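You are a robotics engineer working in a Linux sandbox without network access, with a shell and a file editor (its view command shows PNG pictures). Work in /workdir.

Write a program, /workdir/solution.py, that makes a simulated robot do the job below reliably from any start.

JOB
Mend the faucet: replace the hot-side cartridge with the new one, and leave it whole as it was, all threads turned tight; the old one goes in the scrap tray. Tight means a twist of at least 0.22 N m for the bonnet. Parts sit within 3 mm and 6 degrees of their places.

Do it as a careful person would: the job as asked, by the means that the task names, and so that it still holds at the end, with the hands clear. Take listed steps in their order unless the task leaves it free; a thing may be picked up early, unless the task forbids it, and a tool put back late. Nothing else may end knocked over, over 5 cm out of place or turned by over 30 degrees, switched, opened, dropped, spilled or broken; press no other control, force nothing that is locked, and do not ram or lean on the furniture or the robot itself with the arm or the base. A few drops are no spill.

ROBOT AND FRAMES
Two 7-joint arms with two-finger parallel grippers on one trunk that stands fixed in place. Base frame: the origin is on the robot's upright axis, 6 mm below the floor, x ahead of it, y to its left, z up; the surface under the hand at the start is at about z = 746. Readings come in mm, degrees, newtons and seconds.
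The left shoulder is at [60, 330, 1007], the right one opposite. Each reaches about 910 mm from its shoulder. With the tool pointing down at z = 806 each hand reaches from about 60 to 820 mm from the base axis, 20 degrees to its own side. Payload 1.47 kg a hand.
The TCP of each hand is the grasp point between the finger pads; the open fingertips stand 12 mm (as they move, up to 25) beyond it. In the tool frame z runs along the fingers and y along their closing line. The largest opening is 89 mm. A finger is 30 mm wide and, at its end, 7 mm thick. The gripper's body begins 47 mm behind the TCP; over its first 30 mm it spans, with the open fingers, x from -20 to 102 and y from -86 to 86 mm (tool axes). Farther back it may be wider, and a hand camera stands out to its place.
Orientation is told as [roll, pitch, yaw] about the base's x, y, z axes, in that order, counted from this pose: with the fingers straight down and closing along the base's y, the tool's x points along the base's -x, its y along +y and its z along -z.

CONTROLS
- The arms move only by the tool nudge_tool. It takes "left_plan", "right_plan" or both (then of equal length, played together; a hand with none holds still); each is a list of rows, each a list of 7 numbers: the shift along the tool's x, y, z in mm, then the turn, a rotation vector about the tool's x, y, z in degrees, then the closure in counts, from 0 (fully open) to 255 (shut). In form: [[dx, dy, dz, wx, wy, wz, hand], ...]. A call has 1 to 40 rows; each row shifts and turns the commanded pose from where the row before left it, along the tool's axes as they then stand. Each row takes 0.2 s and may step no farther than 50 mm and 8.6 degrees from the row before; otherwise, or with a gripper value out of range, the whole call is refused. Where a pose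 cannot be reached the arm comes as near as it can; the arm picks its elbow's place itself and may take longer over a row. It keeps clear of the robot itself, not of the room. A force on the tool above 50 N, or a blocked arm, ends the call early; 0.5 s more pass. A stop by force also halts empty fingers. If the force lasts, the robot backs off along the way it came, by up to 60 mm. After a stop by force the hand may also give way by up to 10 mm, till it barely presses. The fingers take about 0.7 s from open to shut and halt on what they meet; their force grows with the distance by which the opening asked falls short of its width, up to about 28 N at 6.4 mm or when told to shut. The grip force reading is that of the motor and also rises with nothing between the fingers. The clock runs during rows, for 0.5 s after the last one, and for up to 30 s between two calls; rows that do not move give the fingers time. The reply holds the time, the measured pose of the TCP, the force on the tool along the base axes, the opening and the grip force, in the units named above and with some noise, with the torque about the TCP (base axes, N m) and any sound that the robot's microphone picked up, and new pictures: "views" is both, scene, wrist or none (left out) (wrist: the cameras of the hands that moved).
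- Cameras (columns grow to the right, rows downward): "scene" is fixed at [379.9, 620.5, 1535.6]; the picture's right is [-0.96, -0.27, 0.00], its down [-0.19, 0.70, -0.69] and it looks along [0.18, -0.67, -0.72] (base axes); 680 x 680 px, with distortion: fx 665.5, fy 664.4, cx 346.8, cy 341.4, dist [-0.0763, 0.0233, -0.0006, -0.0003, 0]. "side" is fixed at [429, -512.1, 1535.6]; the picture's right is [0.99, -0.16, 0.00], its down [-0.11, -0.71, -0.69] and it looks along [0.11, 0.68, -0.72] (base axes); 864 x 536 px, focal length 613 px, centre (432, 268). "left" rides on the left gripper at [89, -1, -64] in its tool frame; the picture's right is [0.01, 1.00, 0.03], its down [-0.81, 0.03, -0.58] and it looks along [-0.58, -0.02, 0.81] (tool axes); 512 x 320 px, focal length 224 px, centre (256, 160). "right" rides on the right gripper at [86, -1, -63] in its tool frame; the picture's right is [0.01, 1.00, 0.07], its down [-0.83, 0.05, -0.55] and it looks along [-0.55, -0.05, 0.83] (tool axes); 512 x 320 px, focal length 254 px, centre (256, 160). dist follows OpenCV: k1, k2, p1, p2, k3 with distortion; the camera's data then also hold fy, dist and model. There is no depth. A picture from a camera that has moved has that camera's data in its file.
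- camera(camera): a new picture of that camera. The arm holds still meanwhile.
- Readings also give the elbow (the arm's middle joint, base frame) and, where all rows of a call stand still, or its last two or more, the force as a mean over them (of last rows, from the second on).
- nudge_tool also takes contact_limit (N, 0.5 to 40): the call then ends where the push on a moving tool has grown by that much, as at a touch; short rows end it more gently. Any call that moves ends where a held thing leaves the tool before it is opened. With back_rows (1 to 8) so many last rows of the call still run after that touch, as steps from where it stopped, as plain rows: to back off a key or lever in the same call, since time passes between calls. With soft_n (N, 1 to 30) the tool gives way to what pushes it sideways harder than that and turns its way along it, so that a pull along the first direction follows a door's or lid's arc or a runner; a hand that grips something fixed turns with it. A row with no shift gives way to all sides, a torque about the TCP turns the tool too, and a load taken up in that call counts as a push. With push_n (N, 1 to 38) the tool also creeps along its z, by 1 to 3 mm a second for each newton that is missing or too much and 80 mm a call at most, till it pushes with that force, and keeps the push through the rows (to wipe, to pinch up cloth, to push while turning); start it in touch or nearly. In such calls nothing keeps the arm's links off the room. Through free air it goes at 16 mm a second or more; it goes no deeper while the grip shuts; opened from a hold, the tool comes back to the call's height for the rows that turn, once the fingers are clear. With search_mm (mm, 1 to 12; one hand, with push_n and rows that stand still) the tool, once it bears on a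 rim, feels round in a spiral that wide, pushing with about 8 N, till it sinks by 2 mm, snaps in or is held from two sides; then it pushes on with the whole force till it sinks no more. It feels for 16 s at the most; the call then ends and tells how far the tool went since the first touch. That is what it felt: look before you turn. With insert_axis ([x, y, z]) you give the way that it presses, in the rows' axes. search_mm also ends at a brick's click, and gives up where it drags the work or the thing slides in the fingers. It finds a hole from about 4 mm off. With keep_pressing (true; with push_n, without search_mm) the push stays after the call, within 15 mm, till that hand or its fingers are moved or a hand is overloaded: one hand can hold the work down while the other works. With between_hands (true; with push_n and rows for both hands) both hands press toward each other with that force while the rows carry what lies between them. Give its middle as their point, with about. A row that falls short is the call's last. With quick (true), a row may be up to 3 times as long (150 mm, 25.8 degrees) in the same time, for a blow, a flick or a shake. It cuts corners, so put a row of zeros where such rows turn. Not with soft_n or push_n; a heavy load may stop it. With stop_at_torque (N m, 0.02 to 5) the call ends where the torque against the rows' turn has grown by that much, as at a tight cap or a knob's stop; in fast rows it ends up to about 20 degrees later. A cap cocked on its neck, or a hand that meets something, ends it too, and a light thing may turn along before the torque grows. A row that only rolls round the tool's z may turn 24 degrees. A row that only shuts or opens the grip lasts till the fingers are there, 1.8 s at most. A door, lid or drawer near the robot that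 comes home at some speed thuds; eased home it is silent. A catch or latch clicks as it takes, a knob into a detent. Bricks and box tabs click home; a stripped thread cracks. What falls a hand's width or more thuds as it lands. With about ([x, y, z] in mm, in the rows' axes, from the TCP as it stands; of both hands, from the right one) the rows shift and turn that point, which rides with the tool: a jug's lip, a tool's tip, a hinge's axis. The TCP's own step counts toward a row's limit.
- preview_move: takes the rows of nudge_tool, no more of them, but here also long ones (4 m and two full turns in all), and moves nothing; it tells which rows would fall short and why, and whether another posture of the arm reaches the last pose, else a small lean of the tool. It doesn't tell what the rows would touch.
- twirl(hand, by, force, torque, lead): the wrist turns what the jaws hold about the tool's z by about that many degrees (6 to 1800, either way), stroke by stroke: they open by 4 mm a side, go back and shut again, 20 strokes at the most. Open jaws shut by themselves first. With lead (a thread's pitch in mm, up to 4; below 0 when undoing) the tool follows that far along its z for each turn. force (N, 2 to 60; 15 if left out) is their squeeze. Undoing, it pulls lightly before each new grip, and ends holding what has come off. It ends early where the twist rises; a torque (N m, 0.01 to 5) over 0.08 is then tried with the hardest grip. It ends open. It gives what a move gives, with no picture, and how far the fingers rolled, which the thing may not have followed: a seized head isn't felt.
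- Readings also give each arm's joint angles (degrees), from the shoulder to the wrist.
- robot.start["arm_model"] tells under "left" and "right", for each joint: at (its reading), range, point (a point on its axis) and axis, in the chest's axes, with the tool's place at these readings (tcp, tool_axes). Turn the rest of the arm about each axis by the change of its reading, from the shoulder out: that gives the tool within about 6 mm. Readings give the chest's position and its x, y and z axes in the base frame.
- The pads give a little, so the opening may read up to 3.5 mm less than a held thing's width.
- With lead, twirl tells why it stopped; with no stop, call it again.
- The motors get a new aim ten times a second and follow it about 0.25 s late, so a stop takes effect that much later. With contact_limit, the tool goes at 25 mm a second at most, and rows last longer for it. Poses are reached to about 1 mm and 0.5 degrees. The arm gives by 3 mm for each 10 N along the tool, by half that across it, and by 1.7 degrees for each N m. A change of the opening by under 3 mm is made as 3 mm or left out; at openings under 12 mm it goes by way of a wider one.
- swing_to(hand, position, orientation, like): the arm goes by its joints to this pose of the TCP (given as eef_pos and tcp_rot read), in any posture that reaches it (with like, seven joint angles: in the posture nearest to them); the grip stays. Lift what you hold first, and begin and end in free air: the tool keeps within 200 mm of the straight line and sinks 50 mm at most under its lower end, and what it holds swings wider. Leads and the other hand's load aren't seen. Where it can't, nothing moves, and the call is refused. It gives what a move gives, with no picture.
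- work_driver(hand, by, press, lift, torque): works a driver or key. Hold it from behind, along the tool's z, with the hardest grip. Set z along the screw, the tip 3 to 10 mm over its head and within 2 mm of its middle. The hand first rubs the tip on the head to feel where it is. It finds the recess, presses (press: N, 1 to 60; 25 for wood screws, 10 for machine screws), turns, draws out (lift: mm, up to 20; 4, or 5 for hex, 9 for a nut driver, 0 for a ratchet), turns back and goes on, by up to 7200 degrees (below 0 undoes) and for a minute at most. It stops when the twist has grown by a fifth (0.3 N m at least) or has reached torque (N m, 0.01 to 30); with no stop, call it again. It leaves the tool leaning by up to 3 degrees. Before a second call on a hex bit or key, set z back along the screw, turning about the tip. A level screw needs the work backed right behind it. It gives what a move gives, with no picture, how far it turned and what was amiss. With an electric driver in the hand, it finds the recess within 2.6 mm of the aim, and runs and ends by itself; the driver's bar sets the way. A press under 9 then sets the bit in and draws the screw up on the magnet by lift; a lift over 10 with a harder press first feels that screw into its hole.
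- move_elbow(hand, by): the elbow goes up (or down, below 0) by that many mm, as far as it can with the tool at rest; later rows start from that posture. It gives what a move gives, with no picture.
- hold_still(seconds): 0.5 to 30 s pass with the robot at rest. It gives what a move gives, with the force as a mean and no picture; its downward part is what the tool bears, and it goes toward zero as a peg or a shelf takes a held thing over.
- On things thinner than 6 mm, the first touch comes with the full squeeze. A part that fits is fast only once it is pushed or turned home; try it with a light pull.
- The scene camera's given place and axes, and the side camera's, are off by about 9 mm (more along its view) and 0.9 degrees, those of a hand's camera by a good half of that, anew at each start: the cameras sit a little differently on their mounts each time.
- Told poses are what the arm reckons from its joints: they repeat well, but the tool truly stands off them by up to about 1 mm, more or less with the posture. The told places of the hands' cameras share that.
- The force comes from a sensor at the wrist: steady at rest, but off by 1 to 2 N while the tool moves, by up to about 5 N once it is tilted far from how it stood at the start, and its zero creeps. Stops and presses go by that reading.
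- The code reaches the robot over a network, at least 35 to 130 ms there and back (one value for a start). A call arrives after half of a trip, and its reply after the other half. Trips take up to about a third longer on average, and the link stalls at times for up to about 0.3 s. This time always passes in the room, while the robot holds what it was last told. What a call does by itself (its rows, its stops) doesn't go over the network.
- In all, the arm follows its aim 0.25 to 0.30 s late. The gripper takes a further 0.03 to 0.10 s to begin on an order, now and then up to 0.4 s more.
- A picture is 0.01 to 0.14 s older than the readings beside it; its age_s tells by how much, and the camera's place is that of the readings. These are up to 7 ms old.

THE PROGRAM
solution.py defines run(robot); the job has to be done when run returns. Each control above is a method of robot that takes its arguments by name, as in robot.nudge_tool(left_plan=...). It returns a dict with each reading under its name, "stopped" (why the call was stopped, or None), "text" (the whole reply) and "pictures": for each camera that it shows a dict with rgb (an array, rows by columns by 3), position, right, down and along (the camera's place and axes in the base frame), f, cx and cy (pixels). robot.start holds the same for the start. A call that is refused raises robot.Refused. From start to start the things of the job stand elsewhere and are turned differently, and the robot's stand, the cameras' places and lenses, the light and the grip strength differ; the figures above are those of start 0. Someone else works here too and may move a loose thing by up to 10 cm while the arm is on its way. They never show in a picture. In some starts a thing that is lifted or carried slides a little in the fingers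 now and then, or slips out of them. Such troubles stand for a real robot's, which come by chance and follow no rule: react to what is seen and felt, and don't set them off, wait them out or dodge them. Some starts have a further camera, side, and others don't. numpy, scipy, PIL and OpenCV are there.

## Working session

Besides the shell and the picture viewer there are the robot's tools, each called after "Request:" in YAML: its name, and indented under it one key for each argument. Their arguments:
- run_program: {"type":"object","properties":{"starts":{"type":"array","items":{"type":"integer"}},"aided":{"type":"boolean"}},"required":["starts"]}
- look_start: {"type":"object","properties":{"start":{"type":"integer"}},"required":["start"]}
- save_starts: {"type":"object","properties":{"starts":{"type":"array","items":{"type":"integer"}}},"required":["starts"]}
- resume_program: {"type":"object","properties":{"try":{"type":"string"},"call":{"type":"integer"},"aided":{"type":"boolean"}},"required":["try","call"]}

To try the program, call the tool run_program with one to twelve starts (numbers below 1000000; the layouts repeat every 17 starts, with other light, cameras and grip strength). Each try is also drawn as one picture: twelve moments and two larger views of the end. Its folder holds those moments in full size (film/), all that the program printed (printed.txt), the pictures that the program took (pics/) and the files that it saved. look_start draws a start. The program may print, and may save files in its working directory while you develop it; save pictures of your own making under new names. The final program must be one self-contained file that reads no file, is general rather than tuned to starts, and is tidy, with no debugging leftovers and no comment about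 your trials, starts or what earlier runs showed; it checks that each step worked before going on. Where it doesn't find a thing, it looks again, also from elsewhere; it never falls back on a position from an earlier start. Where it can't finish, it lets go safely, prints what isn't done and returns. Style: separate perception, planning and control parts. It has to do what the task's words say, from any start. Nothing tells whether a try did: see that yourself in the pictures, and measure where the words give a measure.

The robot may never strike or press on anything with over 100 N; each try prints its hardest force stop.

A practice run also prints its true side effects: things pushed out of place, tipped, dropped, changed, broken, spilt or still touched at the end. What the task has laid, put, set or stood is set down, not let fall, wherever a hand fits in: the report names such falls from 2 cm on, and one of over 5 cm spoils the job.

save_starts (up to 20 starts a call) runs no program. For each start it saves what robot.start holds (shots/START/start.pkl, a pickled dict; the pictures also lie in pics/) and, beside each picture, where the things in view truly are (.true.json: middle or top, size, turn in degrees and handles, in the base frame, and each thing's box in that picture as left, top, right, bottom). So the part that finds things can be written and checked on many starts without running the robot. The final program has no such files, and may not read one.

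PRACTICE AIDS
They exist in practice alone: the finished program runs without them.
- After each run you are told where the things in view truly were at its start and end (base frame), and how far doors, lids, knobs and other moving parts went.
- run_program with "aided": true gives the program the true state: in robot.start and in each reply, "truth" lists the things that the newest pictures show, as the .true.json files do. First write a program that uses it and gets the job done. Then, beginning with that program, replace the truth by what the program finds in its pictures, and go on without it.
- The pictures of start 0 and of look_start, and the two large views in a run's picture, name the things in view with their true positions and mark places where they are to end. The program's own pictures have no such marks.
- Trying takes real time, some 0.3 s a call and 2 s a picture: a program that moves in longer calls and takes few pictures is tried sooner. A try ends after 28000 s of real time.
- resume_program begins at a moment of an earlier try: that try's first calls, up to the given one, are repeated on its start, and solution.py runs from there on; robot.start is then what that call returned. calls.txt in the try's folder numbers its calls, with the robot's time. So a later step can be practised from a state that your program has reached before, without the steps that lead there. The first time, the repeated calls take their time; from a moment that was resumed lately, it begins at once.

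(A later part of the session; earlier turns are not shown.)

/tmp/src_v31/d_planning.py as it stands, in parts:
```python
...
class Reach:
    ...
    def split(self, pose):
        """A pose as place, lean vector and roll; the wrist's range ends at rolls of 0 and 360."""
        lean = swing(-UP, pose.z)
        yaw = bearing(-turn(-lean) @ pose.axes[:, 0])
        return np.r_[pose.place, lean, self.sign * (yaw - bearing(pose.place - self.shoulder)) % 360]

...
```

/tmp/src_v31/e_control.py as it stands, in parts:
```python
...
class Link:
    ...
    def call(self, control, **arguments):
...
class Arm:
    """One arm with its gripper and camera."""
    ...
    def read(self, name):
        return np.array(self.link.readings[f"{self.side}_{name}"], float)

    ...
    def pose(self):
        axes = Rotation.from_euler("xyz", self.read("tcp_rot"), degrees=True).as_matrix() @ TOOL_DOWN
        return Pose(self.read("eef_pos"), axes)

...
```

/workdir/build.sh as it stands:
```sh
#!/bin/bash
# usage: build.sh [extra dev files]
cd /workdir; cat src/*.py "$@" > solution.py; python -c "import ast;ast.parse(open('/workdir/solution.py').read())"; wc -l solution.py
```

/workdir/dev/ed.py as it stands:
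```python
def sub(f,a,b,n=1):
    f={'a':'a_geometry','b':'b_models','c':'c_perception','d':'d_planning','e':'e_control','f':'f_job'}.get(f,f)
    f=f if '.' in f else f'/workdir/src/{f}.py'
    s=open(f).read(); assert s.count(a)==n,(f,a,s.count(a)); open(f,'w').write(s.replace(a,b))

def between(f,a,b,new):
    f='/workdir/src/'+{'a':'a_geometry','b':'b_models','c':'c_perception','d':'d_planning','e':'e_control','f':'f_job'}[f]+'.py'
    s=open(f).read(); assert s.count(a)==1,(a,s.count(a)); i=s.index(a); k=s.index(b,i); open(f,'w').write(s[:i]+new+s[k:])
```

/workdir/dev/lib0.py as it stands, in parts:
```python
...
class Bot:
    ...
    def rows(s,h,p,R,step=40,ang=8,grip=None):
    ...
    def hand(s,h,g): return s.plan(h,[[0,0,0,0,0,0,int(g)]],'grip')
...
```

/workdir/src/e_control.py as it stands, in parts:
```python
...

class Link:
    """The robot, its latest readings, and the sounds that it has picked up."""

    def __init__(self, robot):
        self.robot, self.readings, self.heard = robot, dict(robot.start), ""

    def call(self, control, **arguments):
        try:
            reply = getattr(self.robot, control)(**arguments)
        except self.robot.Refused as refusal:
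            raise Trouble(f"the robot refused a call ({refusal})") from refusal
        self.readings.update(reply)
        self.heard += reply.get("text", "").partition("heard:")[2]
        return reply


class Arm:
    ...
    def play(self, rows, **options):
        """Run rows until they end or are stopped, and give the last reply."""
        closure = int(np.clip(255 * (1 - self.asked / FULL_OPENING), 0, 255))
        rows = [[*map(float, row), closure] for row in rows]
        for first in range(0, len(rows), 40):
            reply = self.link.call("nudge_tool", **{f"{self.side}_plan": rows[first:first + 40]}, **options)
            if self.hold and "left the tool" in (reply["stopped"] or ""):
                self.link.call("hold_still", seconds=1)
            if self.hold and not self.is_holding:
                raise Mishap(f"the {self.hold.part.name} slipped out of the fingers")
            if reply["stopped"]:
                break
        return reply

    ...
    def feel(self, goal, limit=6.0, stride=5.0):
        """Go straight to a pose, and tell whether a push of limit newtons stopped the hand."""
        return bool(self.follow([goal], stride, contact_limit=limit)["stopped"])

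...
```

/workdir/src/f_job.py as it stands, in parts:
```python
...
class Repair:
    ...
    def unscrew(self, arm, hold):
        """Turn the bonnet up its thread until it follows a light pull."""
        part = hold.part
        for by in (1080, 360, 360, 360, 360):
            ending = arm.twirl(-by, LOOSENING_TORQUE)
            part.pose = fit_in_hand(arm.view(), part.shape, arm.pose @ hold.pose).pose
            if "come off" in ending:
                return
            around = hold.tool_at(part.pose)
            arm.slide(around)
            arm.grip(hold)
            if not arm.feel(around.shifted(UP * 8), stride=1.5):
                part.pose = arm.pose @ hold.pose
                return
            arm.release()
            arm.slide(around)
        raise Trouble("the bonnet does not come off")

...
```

```bash
cd /workdir && grep -E "^#(54|58|61|65|68|72|75|79|82|86|92|94|96) " runs/039_start1005/log.txt | cut -c1-420; grep -h "unscrew>twirl" runs/03[49]_*/log.txt | sed 's/.* by=/by=/; s/lead.*\] \[/[/; s/F \[.*j[-0-9,]* //' | cut -c1-260
```

```text
#54 t229 pick>unscrew>twirl by=-1080 lead=-2.2 force=28 torque=1.5 [657.9  93.3 862.1] [ -0.3   0.2 -30.1] F [-0.1 -0.2 -0.2] Mz 0.0 w 60.4 j-25,161 fingers rolled: -990.0 strokes: 6
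#58 t233 pick>unscrew>feel left_p=7 contac=6.0 [657.9  93.3 862.1] [ -0.3   0.2 -30.1] F [-0.5 -0.2 -0.1] Mz 0.0 w 40.0 j-25,161 TOUCH 4 (
#61 t276 pick>unscrew>twirl by=-360 lead=-2.2 force=28 torque=1.5 [658.4  93.6 863.5] [   0.2   -0.5 -139.6] F [-0.1 -0.4 -0.1] Mz -0.01 w 60.8 j-4,59 fingers rolled: -218.0 strokes: 4 stopped: it turns too hard, or the strokes slip, at about 0.66 N m
#65 t280 pick>unscrew>feel left_p=7 contac=6.0 [658.8  93.6 862.5] [   0.2   -0.5 -139.6] F [-0.1 -0.3  0.1] Mz -0.01 w 40.4 j-4,59 TOUCH 4 (
#68 t320 pick>unscrew>twirl by=-360 lead=-2.2 force=28 torque=1.5 [658.2  93.4 866.2] [   0.5   -0.9 -139.4] F [-0.1 -0.3  0. ] Mz -0.01 w 60.8 j-3,59 fingers rolled: -360.0 strokes: 4
#72 t324 pick>unscrew>feel left_p=7 contac=6.0 [658.   93.4 862.6] [   0.5   -0.9 -139.4] F [-0.6  0.   0.1] Mz -0.01 w 39.2 j-3,59 TOUCH 4 (
#75 t357 pick>unscrew>twirl by=-360 lead=-2.2 force=28 torque=1.5 [658.2  94.1 863.5] [   0.5   -1.1 -140.5] F [ 0.  -0.6  0. ] Mz -0.01 w 59.2 j-3,58 fingers rolled: -137.0 strokes: 4 stopped: it turns too hard, or the strokes slip, at about 0.73 N m
#79 t361 pick>unscrew>feel left_p=6 contac=6.0 [658.5  93.9 863.5] [   0.5   -1.1 -140.4] F [-0.6 -0.2  0. ] Mz -0.01 w 40.0 j-3,58 TOUCH 4 (
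#82 t394 pick>unscrew>twirl by=-360 lead=-2.2 force=28 torque=1.5 [659.5  94.1 865.3] [   0.1   -1.3 -139.5] F [-0.3 -0.5 -0.1] Mz -0.02 w 59.6 j-3,59 fingers rolled: -149.0 strokes: 4 stopped: it turns too hard, or the strokes slip, at about 0.69 N m
#86 t398 pick>unscrew>feel left_p=7 contac=6.0 [659.3  94.3 862.2] [   0.1   -1.3 -139.5] F [-0.9 -0.1  1. ] Mz -0.02 w 40.4 j-3,59 TOUCH 4 (
#92 t422 pick>unscrew>twirl by=-1080 lead=-2.2 force=28 torque=1.5 [658.7  93.8 868.4] [ -0.9   0.5 -34.5] F [-0.1 -0.5 -1.3] Mz -0.02 w 39.6 j-24,157 fingers rolled: -210.0 strokes: 2 stopped: it has come off its thread and is still held
#94 t423 pick>grip>set_opening left_p=1 [658.7  93.9 868.2] [ -0.9   0.6 -34.5] F [-0.1 -0.5 -1.3] Mz -0.02 w 39.6 j-24,157
#96 t428 pick>slide>feel left_p=19 contac=40 [659.   93.  953.5] [ -0.9   0.5 -34.5] F [-0.2 -0.4 -1.2] Mz -0.01 w 39.6 j-25,158
by=-1080 [  0.5   0.2 -25.2] fingers rolled: -890.0 strokes: 6 stopped: it has come off its thread and is still held
by=-1080 [ -0.4   0.3 -30.2] fingers rolled: -990.0 strokes: 6
by=-360 [ -0.3   0.1 -30.6] fingers rolled: -360.0 strokes: 3 stopped: it has come off its thread and is still held
by=-1080 [ -0.7   0.3 -39.6] fingers rolled: -890.0 strokes: 6
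by=-360 [ -0.7   0.2 -39.7] fingers rolled: -360.0 strokes: 3 stopped: it has come off its thread and is still held
by=-1080 [  0.    0.2 -19.9] fingers rolled: -910.0 strokes: 6
by=-360 [ -0.4   0.  -19.9] fingers rolled: -360.0 strokes: 3
by=-1080 [ -0.5  -0.1 -30.1] fingers rolled: -960.0 strokes: 6
by=-360 [ -0.1  -0.3 -30.2] fingers rolled: -360.0 strokes: 3
by=-1080 [ -0.3   0.4 -29.4] fingers rolled: -930.0 strokes: 6
by=-1080 [ -0.5   0.3 -34.7] fingers rolled: -910.0 strokes: 6 stopped: it has come off its thread and is still held
by=-1080 [  0.1  -0.3 -25. ] fingers rolled: -830.0 strokes: 6
by=-1080 [ -0.3   0.2 -30.1] fingers rolled: -990.0 strokes: 6
by=-360 [   0.2   -0.5 -139.6] fingers rolled: -218.0 strokes: 4 stopped: it turns too hard, or the strokes slip, at about 0.66 N m
by=-360 [   0.5   -0.9 -139.4] fingers rolled: -360.0 strokes: 4
by=-360 [   0.5   -1.1 -140.5] fingers rolled: -137.0 strokes: 4 stopped: it turns too hard, or the strokes slip, at about 0.73 N m
by=-360 [   0.1   -1.3 -139.5] fingers rolled: -149.0 strokes: 4 stopped: it turns too hard, or the strokes slip, at about 0.69 N m
by=-1080 [ -0.9   0.5 -34.5] fingers rolled: -210.0 strokes: 2 stopped: it has come off its thread and is still held
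by=-1080 [ -0.4   0.5 -40. ] fingers rolled: -890.0 strokes: 6
by=-360 [ -0.4   0.3 -29.9] fingers rolled: -190.0 strokes: 2 stopped: it has come off its thread and is still held
by=-1080 [  0.5   0.2 -30.2] fingers rolled: -960.0 strokes: 6
by=-360 [ -0.1   0.5 -29.9] fingers rolled: -360.0 strokes: 3
by=-1080 [ -0.7   0.2 -40.1] fingers rolled: -800.0 strokes: 5
by=-360 [ -1.    0.3 -40.1] fingers rolled: -180.0 strokes: 2 stopped: it has come off its thread and is still held
by=-1080 [  0.    0.1 -24.7] fingers rolled: -800.0 strokes: 5
by=-360 [ -0.4   0.2 -34.7] fingers rolled: -350.0 strokes: 3 stopped: it has come off its thread and is still held
by=-1080 [  0.1   0.  -19.8] fingers rolled: -1000.0 strokes: 6
by=-360 [  0.2   0.1 -30.7] fingers rolled: -350.0 strokes: 5 stopped: it has come off its thread and is still held
by=-1080 [-0.3  0.  -4.8] fingers rolled: -910.0 strokes: 6
by=-360 [-0.4 -0.2 -4.6] fingers rolled: -360.0 strokes: 3 stopped: it has come off its thread and is still held
```

```bash
cd /workdir && cat > /tmp/e.py <<'EOF'
exec(open('dev/ed.py').read())
sub('e','''        """Go straight to a pose, and tell whether a push of limit newtons stopped the hand."""
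        return''','''        """Go straight to a pose in one call, and tell whether a push of limit newtons stopped the hand."""
        stride = max(stride, np.linalg.norm(goal.place - self.pose.place) / (MOST_ROWS - 2))
        return''')
sub('e','''        for first in range(0, len(rows), 40):
            reply = self.link.call("nudge_tool", **{f"{self.side}_plan": rows[first:first + 40]}, **options)''','''        for first in range(0, len(rows), MOST_ROWS):
            reply = self.link.call("nudge_tool", **{f"{self.side}_plan": rows[first:first + MOST_ROWS]}, **options)''')
sub('e','''class Link:''','''MOST_ROWS = 40


class Link:''')
EOF
python /tmp/e.py
cat > dev/x_resume.py <<'EOF'

def run(robot):
    np.set_printoptions(suppress=True, precision=1)
    link = Link(robot); arm = Arm(link, 'left'); arm.asked = 65.6
    def tr():
        return [(t['centre'],t['tilt'],t['yaw']) for t in link.call('camera', camera='left')['truth'] if t['name'] == 'bonnet' and t['centre'][1] > 0]
    print(tr())
    for by in (-1080,):
        r = link.call("twirl", hand='left', by=by, lead=-2.2, force=28, torque=1.5)
        print([l for l in r['text'].split('\n') if not l.startswith(('right_', 'chest'))], tr())
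EOF
./build.sh dev/x_resume.py
```

```text
1870 solution.py
```

Request:
resume_program:
  try: "039_start1005"
  call: 60
  aided: true

```text
start 1005: the program ran to its end; ended at 253 s after 3 calls; force stops 0; side effects: tap bonnet hot is still touched; picture: runs/040_start1005/film.png
truly, at the start (base frame, mm): new cartridge middle [724.0, -32.0, 763.0], turned -143.0 degrees; bonnet middle [658.0, 94.0, 848.0], turned 126.0 degrees; hot cross handle middle [658.0, 94.0, 881.0], turned -92.0 degrees; bonnet middle [652.0, -97.0, 847.0], turned -92.0 degrees; cold cross handle middle [652.0, -97.0, 881.0], turned -92.0 degrees; scrap dish top [548.0, -210.0, 735.0], turned -73.0 degrees; scrap tray middle [548.0, -210.0, 742.0], turned -73.0 degrees
truly, at the end (base frame, mm): new cartridge middle [724.0, -32.0, 763.0], turned -143.0 degrees; bonnet middle [658.0, 94.0, 858.0], turned -143.0 degrees; hot cross handle middle [555.0, 218.0, 745.0], turned -80.0 degrees; bonnet middle [652.0, -97.0, 847.0], turned -92.0 degrees; cold cross handle middle [652.0, -97.0, 881.0], turned -92.0 degrees; hot-side cartridge middle [658.0, 94.0, 851.0], turned -92.0 degrees; scrap dish top [548.0, -210.0, 735.0], turned -73.0 degrees; faucet leaflet middle [879.0, -108.0, 854.0], turned -90.0 degrees; scrap tray middle [548.0, -210.0, 742.0], turned -73.0 degrees
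[([658.0, 94.0, 853.0], 0, 37.0)]
['time_s: 252.9', 'left_eef_pos: [658.4, 93.4, 867.1]', 'left_tcp_rot: [0.0, 0.2, -30.3]', 'left_force: [0.0, -0.2, -1.4]', 'left_moment: [0.02, 0.0, -0.01]', 'left_gripper_width: 40.0', 'left_gripper_force: 27.0', 'left_joint angles: [38.5, 42.2, -24.7, 76.6, 18.0, 65.3, 161.6]', 'left_elbow: [255.0, 203.1, 1191.8]', 'fingers rolled: -180.0', 'strokes: 2', 'stopped: it has come off its thread and is still held'] [([658.0, 94.0, 858.0], 0, -143.0)]
```

```bash
cd /workdir && sed -i 's/for by in (-1080,)/for by in (-360,)/' dev/x_resume.py && ./build.sh dev/x_resume.py
```

```text
1870 solution.py
```

Request:
resume_program:
  try: "039_start1005"
  call: 60
  aided: true

```text
start 1005: the program ran to its end; ended at 268 s after 3 calls; force stops 0; side effects: tap bonnet hot is still touched; picture: runs/041_start1005/film.png
truly, at the start (base frame, mm): new cartridge middle [724.0, -32.0, 763.0], turned -143.0 degrees; bonnet middle [658.0, 94.0, 848.0], turned 126.0 degrees; hot cross handle middle [658.0, 94.0, 881.0], turned -92.0 degrees; bonnet middle [652.0, -97.0, 847.0], turned -92.0 degrees; cold cross handle middle [652.0, -97.0, 881.0], turned -92.0 degrees; scrap dish top [548.0, -210.0, 735.0], turned -73.0 degrees; scrap tray middle [548.0, -210.0, 742.0], turned -73.0 degrees
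truly, at the end (base frame, mm): new cartridge middle [724.0, -32.0, 763.0], turned -143.0 degrees; bonnet middle [658.0, 94.0, 859.0], turned 38.0 degrees; hot cross handle middle [555.0, 218.0, 745.0], turned -80.0 degrees; bonnet middle [652.0, -97.0, 847.0], turned -92.0 degrees; cold cross handle middle [652.0, -97.0, 881.0], turned -92.0 degrees; hot-side cartridge middle [658.0, 94.0, 851.0], turned -92.0 degrees; scrap dish top [548.0, -210.0, 735.0], turned -73.0 degrees; faucet leaflet middle [879.0, -108.0, 854.0], turned -90.0 degrees; scrap tray middle [548.0, -210.0, 742.0], turned -73.0 degrees
[([658.0, 94.0, 853.0], 0, 37.0)]
['time_s: 267.8', 'left_eef_pos: [658.0, 93.3, 868.5]', 'left_tcp_rot: [-0.3, -0.2, -30.3]', 'left_force: [-0.1, -0.3, -1.3]', 'left_moment: [0.03, -0.01, -0.01]', 'left_gripper_width: 40.0', 'left_gripper_force: 28.2', 'left_joint angles: [38.2, 41.6, -24.2, 77.3, 17.9, 64.7, 161.5]', 'left_elbow: [254.1, 203.9, 1194.2]', 'fingers rolled: -360.0', 'strokes: 3', 'stopped: it has come off its thread and is still held'] [([658.0, 94.0, 859.0], 0, 38.0)]
```

```bash
cd /workdir && cat > /tmp/e.py <<'EOF'
exec(open('dev/ed.py').read())
sub('f','for by in (1080, 360, 360, 360, 360):','for by in (1080, 720, 720):')
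EOF
python /tmp/e.py; cat src/a_geometry.py src/b_models.py
```

```text
"""Replace the hot-side cartridge of a bridge faucet with a two-armed robot.

The file has five parts: geometry, perception, planning, control and the job itself.
Lengths are in mm, angles in degrees, and places in the robot's base frame.
"""
from contextlib import suppress
from dataclasses import dataclass, field, replace
from functools import cached_property, partial
from itertools import product
from operator import itemgetter

import cv2
import numpy as np
from scipy import ndimage
from scipy.linalg import eigvalsh
from scipy.optimize import least_squares
from scipy.spatial.transform import Rotation
from scipy.stats import qmc

# ======================================================================================
# Geometry
# ======================================================================================

UP = np.array([0.0, 0.0, 1.0])
TOOL_DOWN = np.diag([-1.0, 1.0, -1.0])


class Trouble(Exception):
    """A step that could not be done. Its cost is taken from the patience for trying again."""
    cost = 3


class Mishap(Trouble):
    """Trouble that comes by chance, such as a part that slips or is moved."""
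    cost = 1


def unit(vector):
    return vector / np.maximum(np.linalg.norm(vector, axis=-1, keepdims=True), 1e-9)


def turn(vector):
    """The rotation matrix of a rotation vector."""
    return cv2.Rodrigues(np.radians(vector, dtype=float))[0]


def turn_vector(matrix):
    return Rotation.from_matrix(matrix).as_rotvec(degrees=True)


def attitude(heading, tilt, spin=0.0):
    """The axes of a thing whose own z is tilted toward a heading."""
    return turn(UP * heading) @ turn([0, tilt, 0]) @ turn(UP * spin)


def swing(source, target):
    """The shortest rotation vector that takes one direction to another."""
    normal = np.cross(source, target)
    return unit(normal) * np.degrees(np.arctan2(np.linalg.norm(normal), source @ target))


def level(angle):
    """Horizontal unit vectors at the given bearings."""
    angle = np.radians(angle)
    return np.stack([np.cos(angle), np.sin(angle), np.zeros_like(angle)], axis=-1)


def bearing(vector):
    return np.degrees(np.arctan2(vector[1], vector[0]))


def at_height(point, z):
    return np.array([point[0], point[1], z])


def apart(first, second):
    """Horizontal distance."""
    return np.linalg.norm((first - second)[..., :2], axis=-1)


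@dataclass
class Pose:
    place: np.ndarray
    axes: np.ndarray = field(default_factory=lambda: np.eye(3))

    @property
    def z(self):
        return self.axes[:, 2]

    @property
    def tilt(self):
        return np.degrees(np.arccos(np.clip(self.axes[2, 2], -1, 1)))

    def apply(self, points):
        return np.asarray(points, float) @ self.axes.T + self.place

    def local(self, points):
        return (points - self.place) @ self.axes

    def inverse(self):
        return Pose(-self.place @ self.axes, self.axes.T)

    def shifted(self, shift):
        return Pose(self.place + shift, self.axes)

    def __matmul__(self, other):
        return Pose(self.apply(other.place), self.axes @ other.axes)


def tool_pose(place, yaw, lean=0.0):
    """Fingers down, turned by yaw; a positive lean about the closing line lifts the camera."""
    return Pose(np.asarray(place, float), attitude(yaw, lean) @ TOOL_DOWN)


# ======================================================================================
# Models of the things. They are given for a faucet whose handles are 200 mm apart; the
# true size is measured.
# ======================================================================================

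BENCH_Z = 746.0
HANDLE_SPACING = 200.0
CAP_HEIGHT = 170.0
CAP_RADIUS = 6.3
HANDLE_SEAT = 142.8
BONNET_SEAT = 103.0
THREAD_START = 108.7
CARTRIDGE_SEAT = 91.7
SOCKET_TOP = 115.3
STEM_TOP = 158.7
BLOCK_HALF = np.array([44.0, 157.0])
BLOCK_HEIGHT = 24.0
TRAY_HEIGHT = 22.0
TRAY_FLOOR = 4.0
LEAFLET_WIDTH = 420.0
LEAFLET_HEIGHT = 275.0
LEAFLET_SLOPE = 0.5
THREAD_PITCH = 2.2


def line(start, end, spacing):
    start, end = np.array(start, float), np.array(end, float)
    return np.linspace(start, end, int(np.linalg.norm((end - start)[:3]) / spacing) + 2)


class Lathe:
    """A solid of revolution. Profile rows: height, radius, whether that ring shows as a line."""

    def __init__(self, profile, scale, frame=None):
        profile = np.array(profile, float)
        self.z, self.r = profile[:, :2].T * scale
        self.marked = profile[:, 2] > 0
        self.frame = frame or Pose(np.zeros(3))
        counts = (6 + 2.4 * self.r).astype(int)
        self.ring = np.repeat(np.arange(len(counts)), counts)
        self.out = level(np.concatenate([np.arange(n) * 360 / n for n in counts]))
        self.rings = self.out * self.r[self.ring, None] + UP * self.z[self.ring, None]

    def contains(self, points):
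        local = self.frame.local(points)
        limit = np.interp(local[..., 2], self.z, self.r, left=0, right=0)
        return np.hypot(local[..., 0], local[..., 1]) < limit - 0.25

    def contour(self, eye):
        """Points and tangents of the outline and of the marked rings, as seen from eye."""
        eye = self.frame.local(eye)
        dz = np.diff(np.r_[self.z[0], self.z, self.z[-1]])
        dr = np.diff(np.r_[0, self.r, 0])
        sight = eye - self.rings
        radial = np.sum(sight * self.out, axis=1)
        below, above = (dz[i] * radial - dr[i] * sight[:, 2] > 0 for i in (self.ring, self.ring + 1))
        shown = (below != above) | (self.marked[self.ring] & below)
        points, tangents = [self.rings[shown]], [self.out[shown][:, [1, 0, 2]] * [-1, 1, 0]]
        for z, r, rise, flare in zip(self.z, self.r, dz[1:-1], dr[1:-1]):
            cosine = (r + flare * (eye[2] - z) / max(rise, 1e-6)) / max(np.hypot(*eye[:2]), 1e-6)
            if rise < 1.5 or abs(cosine) >= 1:
                continue
            count = int(np.hypot(rise, flare) / 2.5) + 1
            share = (np.arange(count)[:, None] + 0.5) / count
            for out in level(bearing(eye) + np.degrees(np.arccos(cosine)) * np.array([-1, 1])):
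                points.append(out * (r + share * flare) + UP * (z + share * rise))
                tangents.append(np.tile(unit(out * flare + UP * rise), (count, 1)))
        return self.frame.apply(np.vstack(points)), np.vstack(tangents) @ self.frame.axes.T


class Shape:
    """A turned part. Its frame stands at the middle of its foot, z along its axis.

    It looks the same again after a turn by period.
    """

    def __init__(self, lathes, period=1):
        self.lathes, self.period = lathes, period
        self.points = np.vstack([lathe.frame.apply(lathe.rings) for lathe in lathes])
        self.height = self.points[:, 2].max()
        self.middle = UP * self.height / 2
        self.box = np.array([[self.points.min(axis=0), self.points.max(axis=0)]])

    def contour(self, eye):
        points, tangents = map(np.vstack, zip(*(lathe.contour(eye) for lathe in self.lathes)))
        probes = points[:, None] + unit(eye - points)[:, None] * np.geomspace(1, 55, 18)[:, None]
        hidden = np.any([lathe.contains(probes) for lathe in self.lathes], axis=(0, 2))
        return points[~hidden], tangents[~hidden]


class Rim:
    """A tray, known by its rim and the edge of its floor. Its frame lies on the bench, under its middle."""

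    def __init__(self, length, width):
        self.half, self.period = np.array([length, width]) / 2, 180
        self.middle = UP * TRAY_HEIGHT
        x, y = self.half
        sides = [line([9 - x, s * y, 0], [x - 9, s * y, 0], 3) for s in (-1, 1)]
        sides += [line([s * x, 9 - y, 0], [s * x, y - 9, 0], 2) for s in (-1, 1)]
        foot = np.vstack(sides)
        self.rim, self.floor_edge = foot + self.middle, foot * [1 - 4.5 / x, 1 - 4.5 / y, 0] + UP * 5
        self.tangents = np.vstack([np.tile(unit(s[1] - s[0]), (len(s), 1)) for s in sides])
        self.points = np.vstack([self.rim, foot])

    def contour(self, eye):
        sight = eye - self.floor_edge
        shown = self.surrounds(self.floor_edge + sight * (self.rim - self.floor_edge)[:, 2:] / sight[:, 2:], 4)
        return np.vstack([self.rim, self.floor_edge[shown]]), np.vstack([self.tangents, self.tangents[shown]])

    def surrounds(self, points, margin=0.0):
        return np.all(np.abs(points[..., :2]) < self.half - margin, axis=-1)


def resting(shape, axes, middle, floor):
    """The pose in which a shape, turned so, rests on a floor with its middle over a point."""
    place = middle - axes @ shape.middle
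    return Pose(at_height(place, floor - (shape.points @ axes[2]).min()), axes)


@dataclass
class Pinch:
    """A spot at which a part can be taken, in the part's frame, and the ways to come at it.

    Turned by each of the yaws, the pads close along y on the point. The tool may lean about that line,
    while the fingertips keep above the height of the shoulder.
    """
    point: np.ndarray
    width: float
    yaws: range
    leans: tuple = (*range(-32, 33, 8), 45, 60)
    shoulder: float = 0.0


@dataclass(eq=False)
class Thing:
    """Something that can be moved, and the pose in which it was last seen or left.

    rests lists the (tilt, spin) pairs in which it can lie. The pinches are in order of choice;
    the spare ones serve when it has fallen over.
    lift is how far a part has to rise to be well clear of its seat. tint is 1 if it has to look
    like brass and -1 if it has to look grey; sure is the score from which a match is believed.
    sizes lists the shapes to choose from for a thing whose size does not go with the faucet's.
    """
    name: str
    shape: object
    rests: tuple = ((0, 0),)
    pinches: tuple = ()
    spare_pinches: tuple = ()
    lift: float = 50.0
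    tint: int = 0
    sure: float = 0.3
    slides_out: bool = False
    sizes: tuple = ()
    pose: Pose = None
    seat: Pose = None
    mounted: bool = False

    @property
    def middle(self):
        return self.pose.apply(self.shape.middle)

    @property
    def foot(self):
        """The height of its lowest point."""
        return self.pose.apply(self.shape.points)[:, 2].min()

    @property
    def balls(self):
        points = self.pose.apply(self.shape.points[::2])
        return np.c_[points, np.full(len(points), 2.0)]

    def attitudes(self):
        """The ways in which it can be turned while at rest."""
        return [attitude(heading, tilt, spin) for tilt, spin in self.rests
                for heading in (range(0, 360, 15) if tilt % 180 else range(0, self.shape.period, 10))]


def cartridge(name, scale, tint):
    body = Lathe([(0, 10.6, 1), (14, 10.7, 0), (26, 10.8, 1), (28.9, 10.8, 1), (34, 10.6, 1), (34, 4, 1),
                  (50, 4, 0), (66, 4, 0), (67, 3, 0)], scale)
    stem = Pinch(UP * (34 * scale + 30), 8 * scale, range(0, 180, 15), shoulder=34 * scale + 3)
    stem_end = Pinch(UP * (67 * scale + 10), 8 * scale, range(0, 180, 4), tuple(range(-35, 36, 2)))
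    waist = Pinch(UP * 23 * scale, 21.5 * scale, range(1))
    return Thing(name, Shape([body]), ((0, 0), (90, 0)), (stem, stem_end), (waist,),
                 tint=tint, slides_out=True)


def bonnet(scale):
    body = Lathe([(0, 16, 1), (0, 21, 1), (19, 21, 0), (24.5, 20, 1), (29.5, 10.3, 1), (35.2, 8.7, 1),
                  (35.2, 4.6, 1)], scale)
    wall = Pinch(UP * 12 * scale, 41 * scale, range(0, 180, 15))
    rests = (0, 0), (90, 0), (137, 0), (180, 0)
    return Thing("bonnet", Shape([body]), rests, (wall,), (wall,), lift=85)


def handle(scale):
    hub = Lathe([(0, 4.5, 1), (0, 9.8, 1), (5, 9.6, 0), (14, 7.2, 0), (22, 10.6, 0), (23.5, 10.6, 1),
                 (26.6, 8.6, 0), (27.2, CAP_RADIUS, 1)], scale)
    spoke = [(6, 3.7, 0), (19.5, 3.1, 0), (21.8, 5.3, 0), (26, 5.4, 0), (28.5, 3, 0)]
    spokes = [Lathe(spoke, scale, Pose(UP * 18 * scale, attitude(yaw, 90))) for yaw in range(0, 360, 90)]
    opposite = Pinch(UP * 18 * scale, 56 * scale, range(0, 180, 90))
    adjacent = Pinch(np.array([17, 0, 18]) * scale, 45 * scale, range(45, 360, 90))
    rests = (0, 0), (39, 0), (42, 22), (51, 45), (42, 68), (180, 0)
    pinches = opposite, adjacent
    return Thing("handle", Shape([hub] + spokes, period=90), rests, pinches, pinches, lift=45)


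def scrap_tray():
    sizes = tuple(Rim(length, width) for length in (106, 114, 122, 130) for width in (81, 88, 95))
    return Thing("scrap tray", Rim(118, 88), tint=-1, sure=0.38, sizes=sizes)


class Faucet:
    """The fixed body of the faucet, placed by the caps of its two handles.

    Its frame lies on the bench between the pillars, with x pointing away from the spout.
    """

    def __init__(self, hot, cold):
        self.hot, self.cold = self.caps = np.array([hot, cold])
        self.scale = apart(hot, cold) / HANDLE_SPACING
        self.bench = (hot[2] + cold[2]) / 2 - CAP_HEIGHT * self.scale
        self.yaw = bearing(hot - cold) % 180 - 90
        self.frame = Pose(at_height((hot + cold) / 2, self.bench), turn(UP * self.yaw))
        self.block_top = self.bench + BLOCK_HEIGHT * self.scale
        cold_y = 100 * np.sign(self.frame.local(cold)[1])
        chains = [[(0, -100, 85, 10), (0, 100, 85, 10)], [(0, 0, 85, 19), (0, 0, 116, 17)],
                  [(0, 0, 113, 10), (-42, 0, 117, 10), (-86, 0, 138, 10), (-112, 0, 141, 11),
                   (-136, 0, 126, 11), (-140, 0, 102, 13)],
                  [(0, cold_y, 112, 22), (0, cold_y, 122, 22), (0, cold_y, 140, 11), (0, cold_y, 164, 12)],
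                  [(-24, cold_y, 161, 6), (24, cold_y, 161, 6)],
                  [(0, cold_y - 24, 161, 6), (0, cold_y + 24, 161, 6)]]
        chains += [[(0, y, 20, 28), (0, y, 45, 15), (0, y, 80, 20), (0, y, 96, 20)] for y in (-100, 100)]
        balls = np.vstack([line(a, b, 5) for chain in chains for a, b in zip(chain, chain[1:])])
        self.balls = np.c_[self.frame.apply(balls[:, :3] * self.scale), balls[:, 3] * self.scale]
        ring = np.c_[BLOCK_HALF * [(1, 1), (1, -1), (-1, -1), (-1, 1), (1, 1)], np.full(5, BLOCK_HEIGHT)]
        edge = self.frame.apply(np.vstack([line(a, b, 6) for a, b in zip(ring, ring[1:])]) * self.scale)
        self.block_edge = np.c_[edge, np.zeros(len(edge))]

    def on_axis(self, height):
        """The point on the hot side's axis at a height of the model."""
        return at_height(self.hot, self.bench + height * self.scale)

    def detours(self, start, end):
        """Points by which to go from one place to another: none, then ever wider round the spout."""
        (x0, y0), (x1, y1) = self.frame.local(np.array([start[:3], end[:3]]))[:, :2]
        front = -150 * self.scale
        points = self.frame.apply([(min(x0, front), y0, 0), (front - 90, 0, 0), (min(x1, front), y1, 0)])
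        return [points[choice] for choice in ([], [0], [2], [0, 1], [1, 2], [0, 1, 2])]

    def off_block(self, points):
        """How far points lie outside the block's footprint."""
        return (np.abs(self.frame.local(points)[..., :2]) - BLOCK_HALF * self.scale).max(axis=-1)


def fingertip(opening):
    """How far the fingertips stand beyond the TCP."""
    return 24.5 - 12.5 * (max(opening, 0) / 89) ** 2.3


def finger_boxes(opening):
    """Boxes (low corner, high corner) in the tool frame that hold the fingers and their links."""
    tip, gap = fingertip(opening), opening / 2
    one = np.array([[(-15, gap, tip - 12), (15, gap + 7, tip)],
                    [(-15, gap, tip - 50), (15, gap + 14, tip - 10)],
                    [(-15, gap - 2, tip - 65), (15, gap + 28, tip - 42)],
                    [(-8, 0.5 * gap, tip - 100), (8, 52 + 0.8 * gap, tip - 60)]])
    return np.vstack([one, np.sort(one * [1, -1, 1], axis=1)])


BODY_BOXES = np.array([[(-28, -52, -85), (28, 52, -47)],
                       [(-33, -52, -120), (33, 52, -85)],
                       [(-39, -53, -200), (39, 53, -120)],
                       [(-60, -46, -124), (-30, 46, -81)],
                       [(70, -20, -104), (118, 20, -55)],
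                       [(30, -8, -130), (85, 8, -82)],
                       [(-55, -55, -300), (55, 55, -195)]], float)


def corners(boxes):
    choice = np.indices((2, 2, 2)).reshape(3, -1).T
    return np.where(choice, boxes[:, 1:], boxes[:, :1])


class Room:
    """What stands on the bench: it hides things from the cameras and is in the hands' way."""

    def __init__(self, faucet, leaflet, things):
        self.faucet, self.leaflet = faucet, leaflet
        self.trays = [thing for thing in things if isinstance(thing.shape, Rim)]
        self.levels = faucet.bench, faucet.bench + TRAY_FLOOR, faucet.block_top
        self.balls = np.vstack([faucet.balls] + [thing.balls for thing in things])
        self.solids = np.vstack([self.balls, faucet.block_edge])

    def floor(self, points):
        """The level under some points: the bench, the tray's floor or the faucet's block."""
        in_tray = np.any([tray.shape.surrounds(tray.pose.local(points)) for tray in self.trays], axis=0)
        return np.take(self.levels, np.where(self.faucet.off_block(points) < 0, 2, in_tray))

    def gap(self, pose, boxes):
        """The least distance from some boxes to the faucet, the things and the leaflet."""
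        local = pose.local(self.solids[:, :3])[:, None]
        outside = np.maximum(np.maximum(boxes[:, 0] - local, local - boxes[:, 1]), 0)
        x, _, z = self.leaflet.local(pose.apply(corners(boxes))).T
        return min((np.linalg.norm(outside, axis=2) - self.solids[:, 3:]).min(),
                   np.maximum(0.9 * (LEAFLET_SLOPE * z - x), z - LEAFLET_HEIGHT).min())

    def off_floor(self, pose, boxes, least):
        points = pose.apply(corners(boxes))
        return np.all(points[..., 2] > self.floor(points) + least)

    def clearance(self, pose, opening, hold=None):
        """The gap around a hand and what it holds; zero where the hand would meet the floor."""
        fingers = finger_boxes(opening)
        if not (self.off_floor(pose, fingers, 0.5) and self.off_floor(pose, BODY_BOXES, 4)):
            return 0.0
        gap = self.gap(pose, np.vstack([fingers, BODY_BOXES]))
        return min(gap, self.gap(pose @ hold.pose, hold.part.shape.box)) if hold else gap
```

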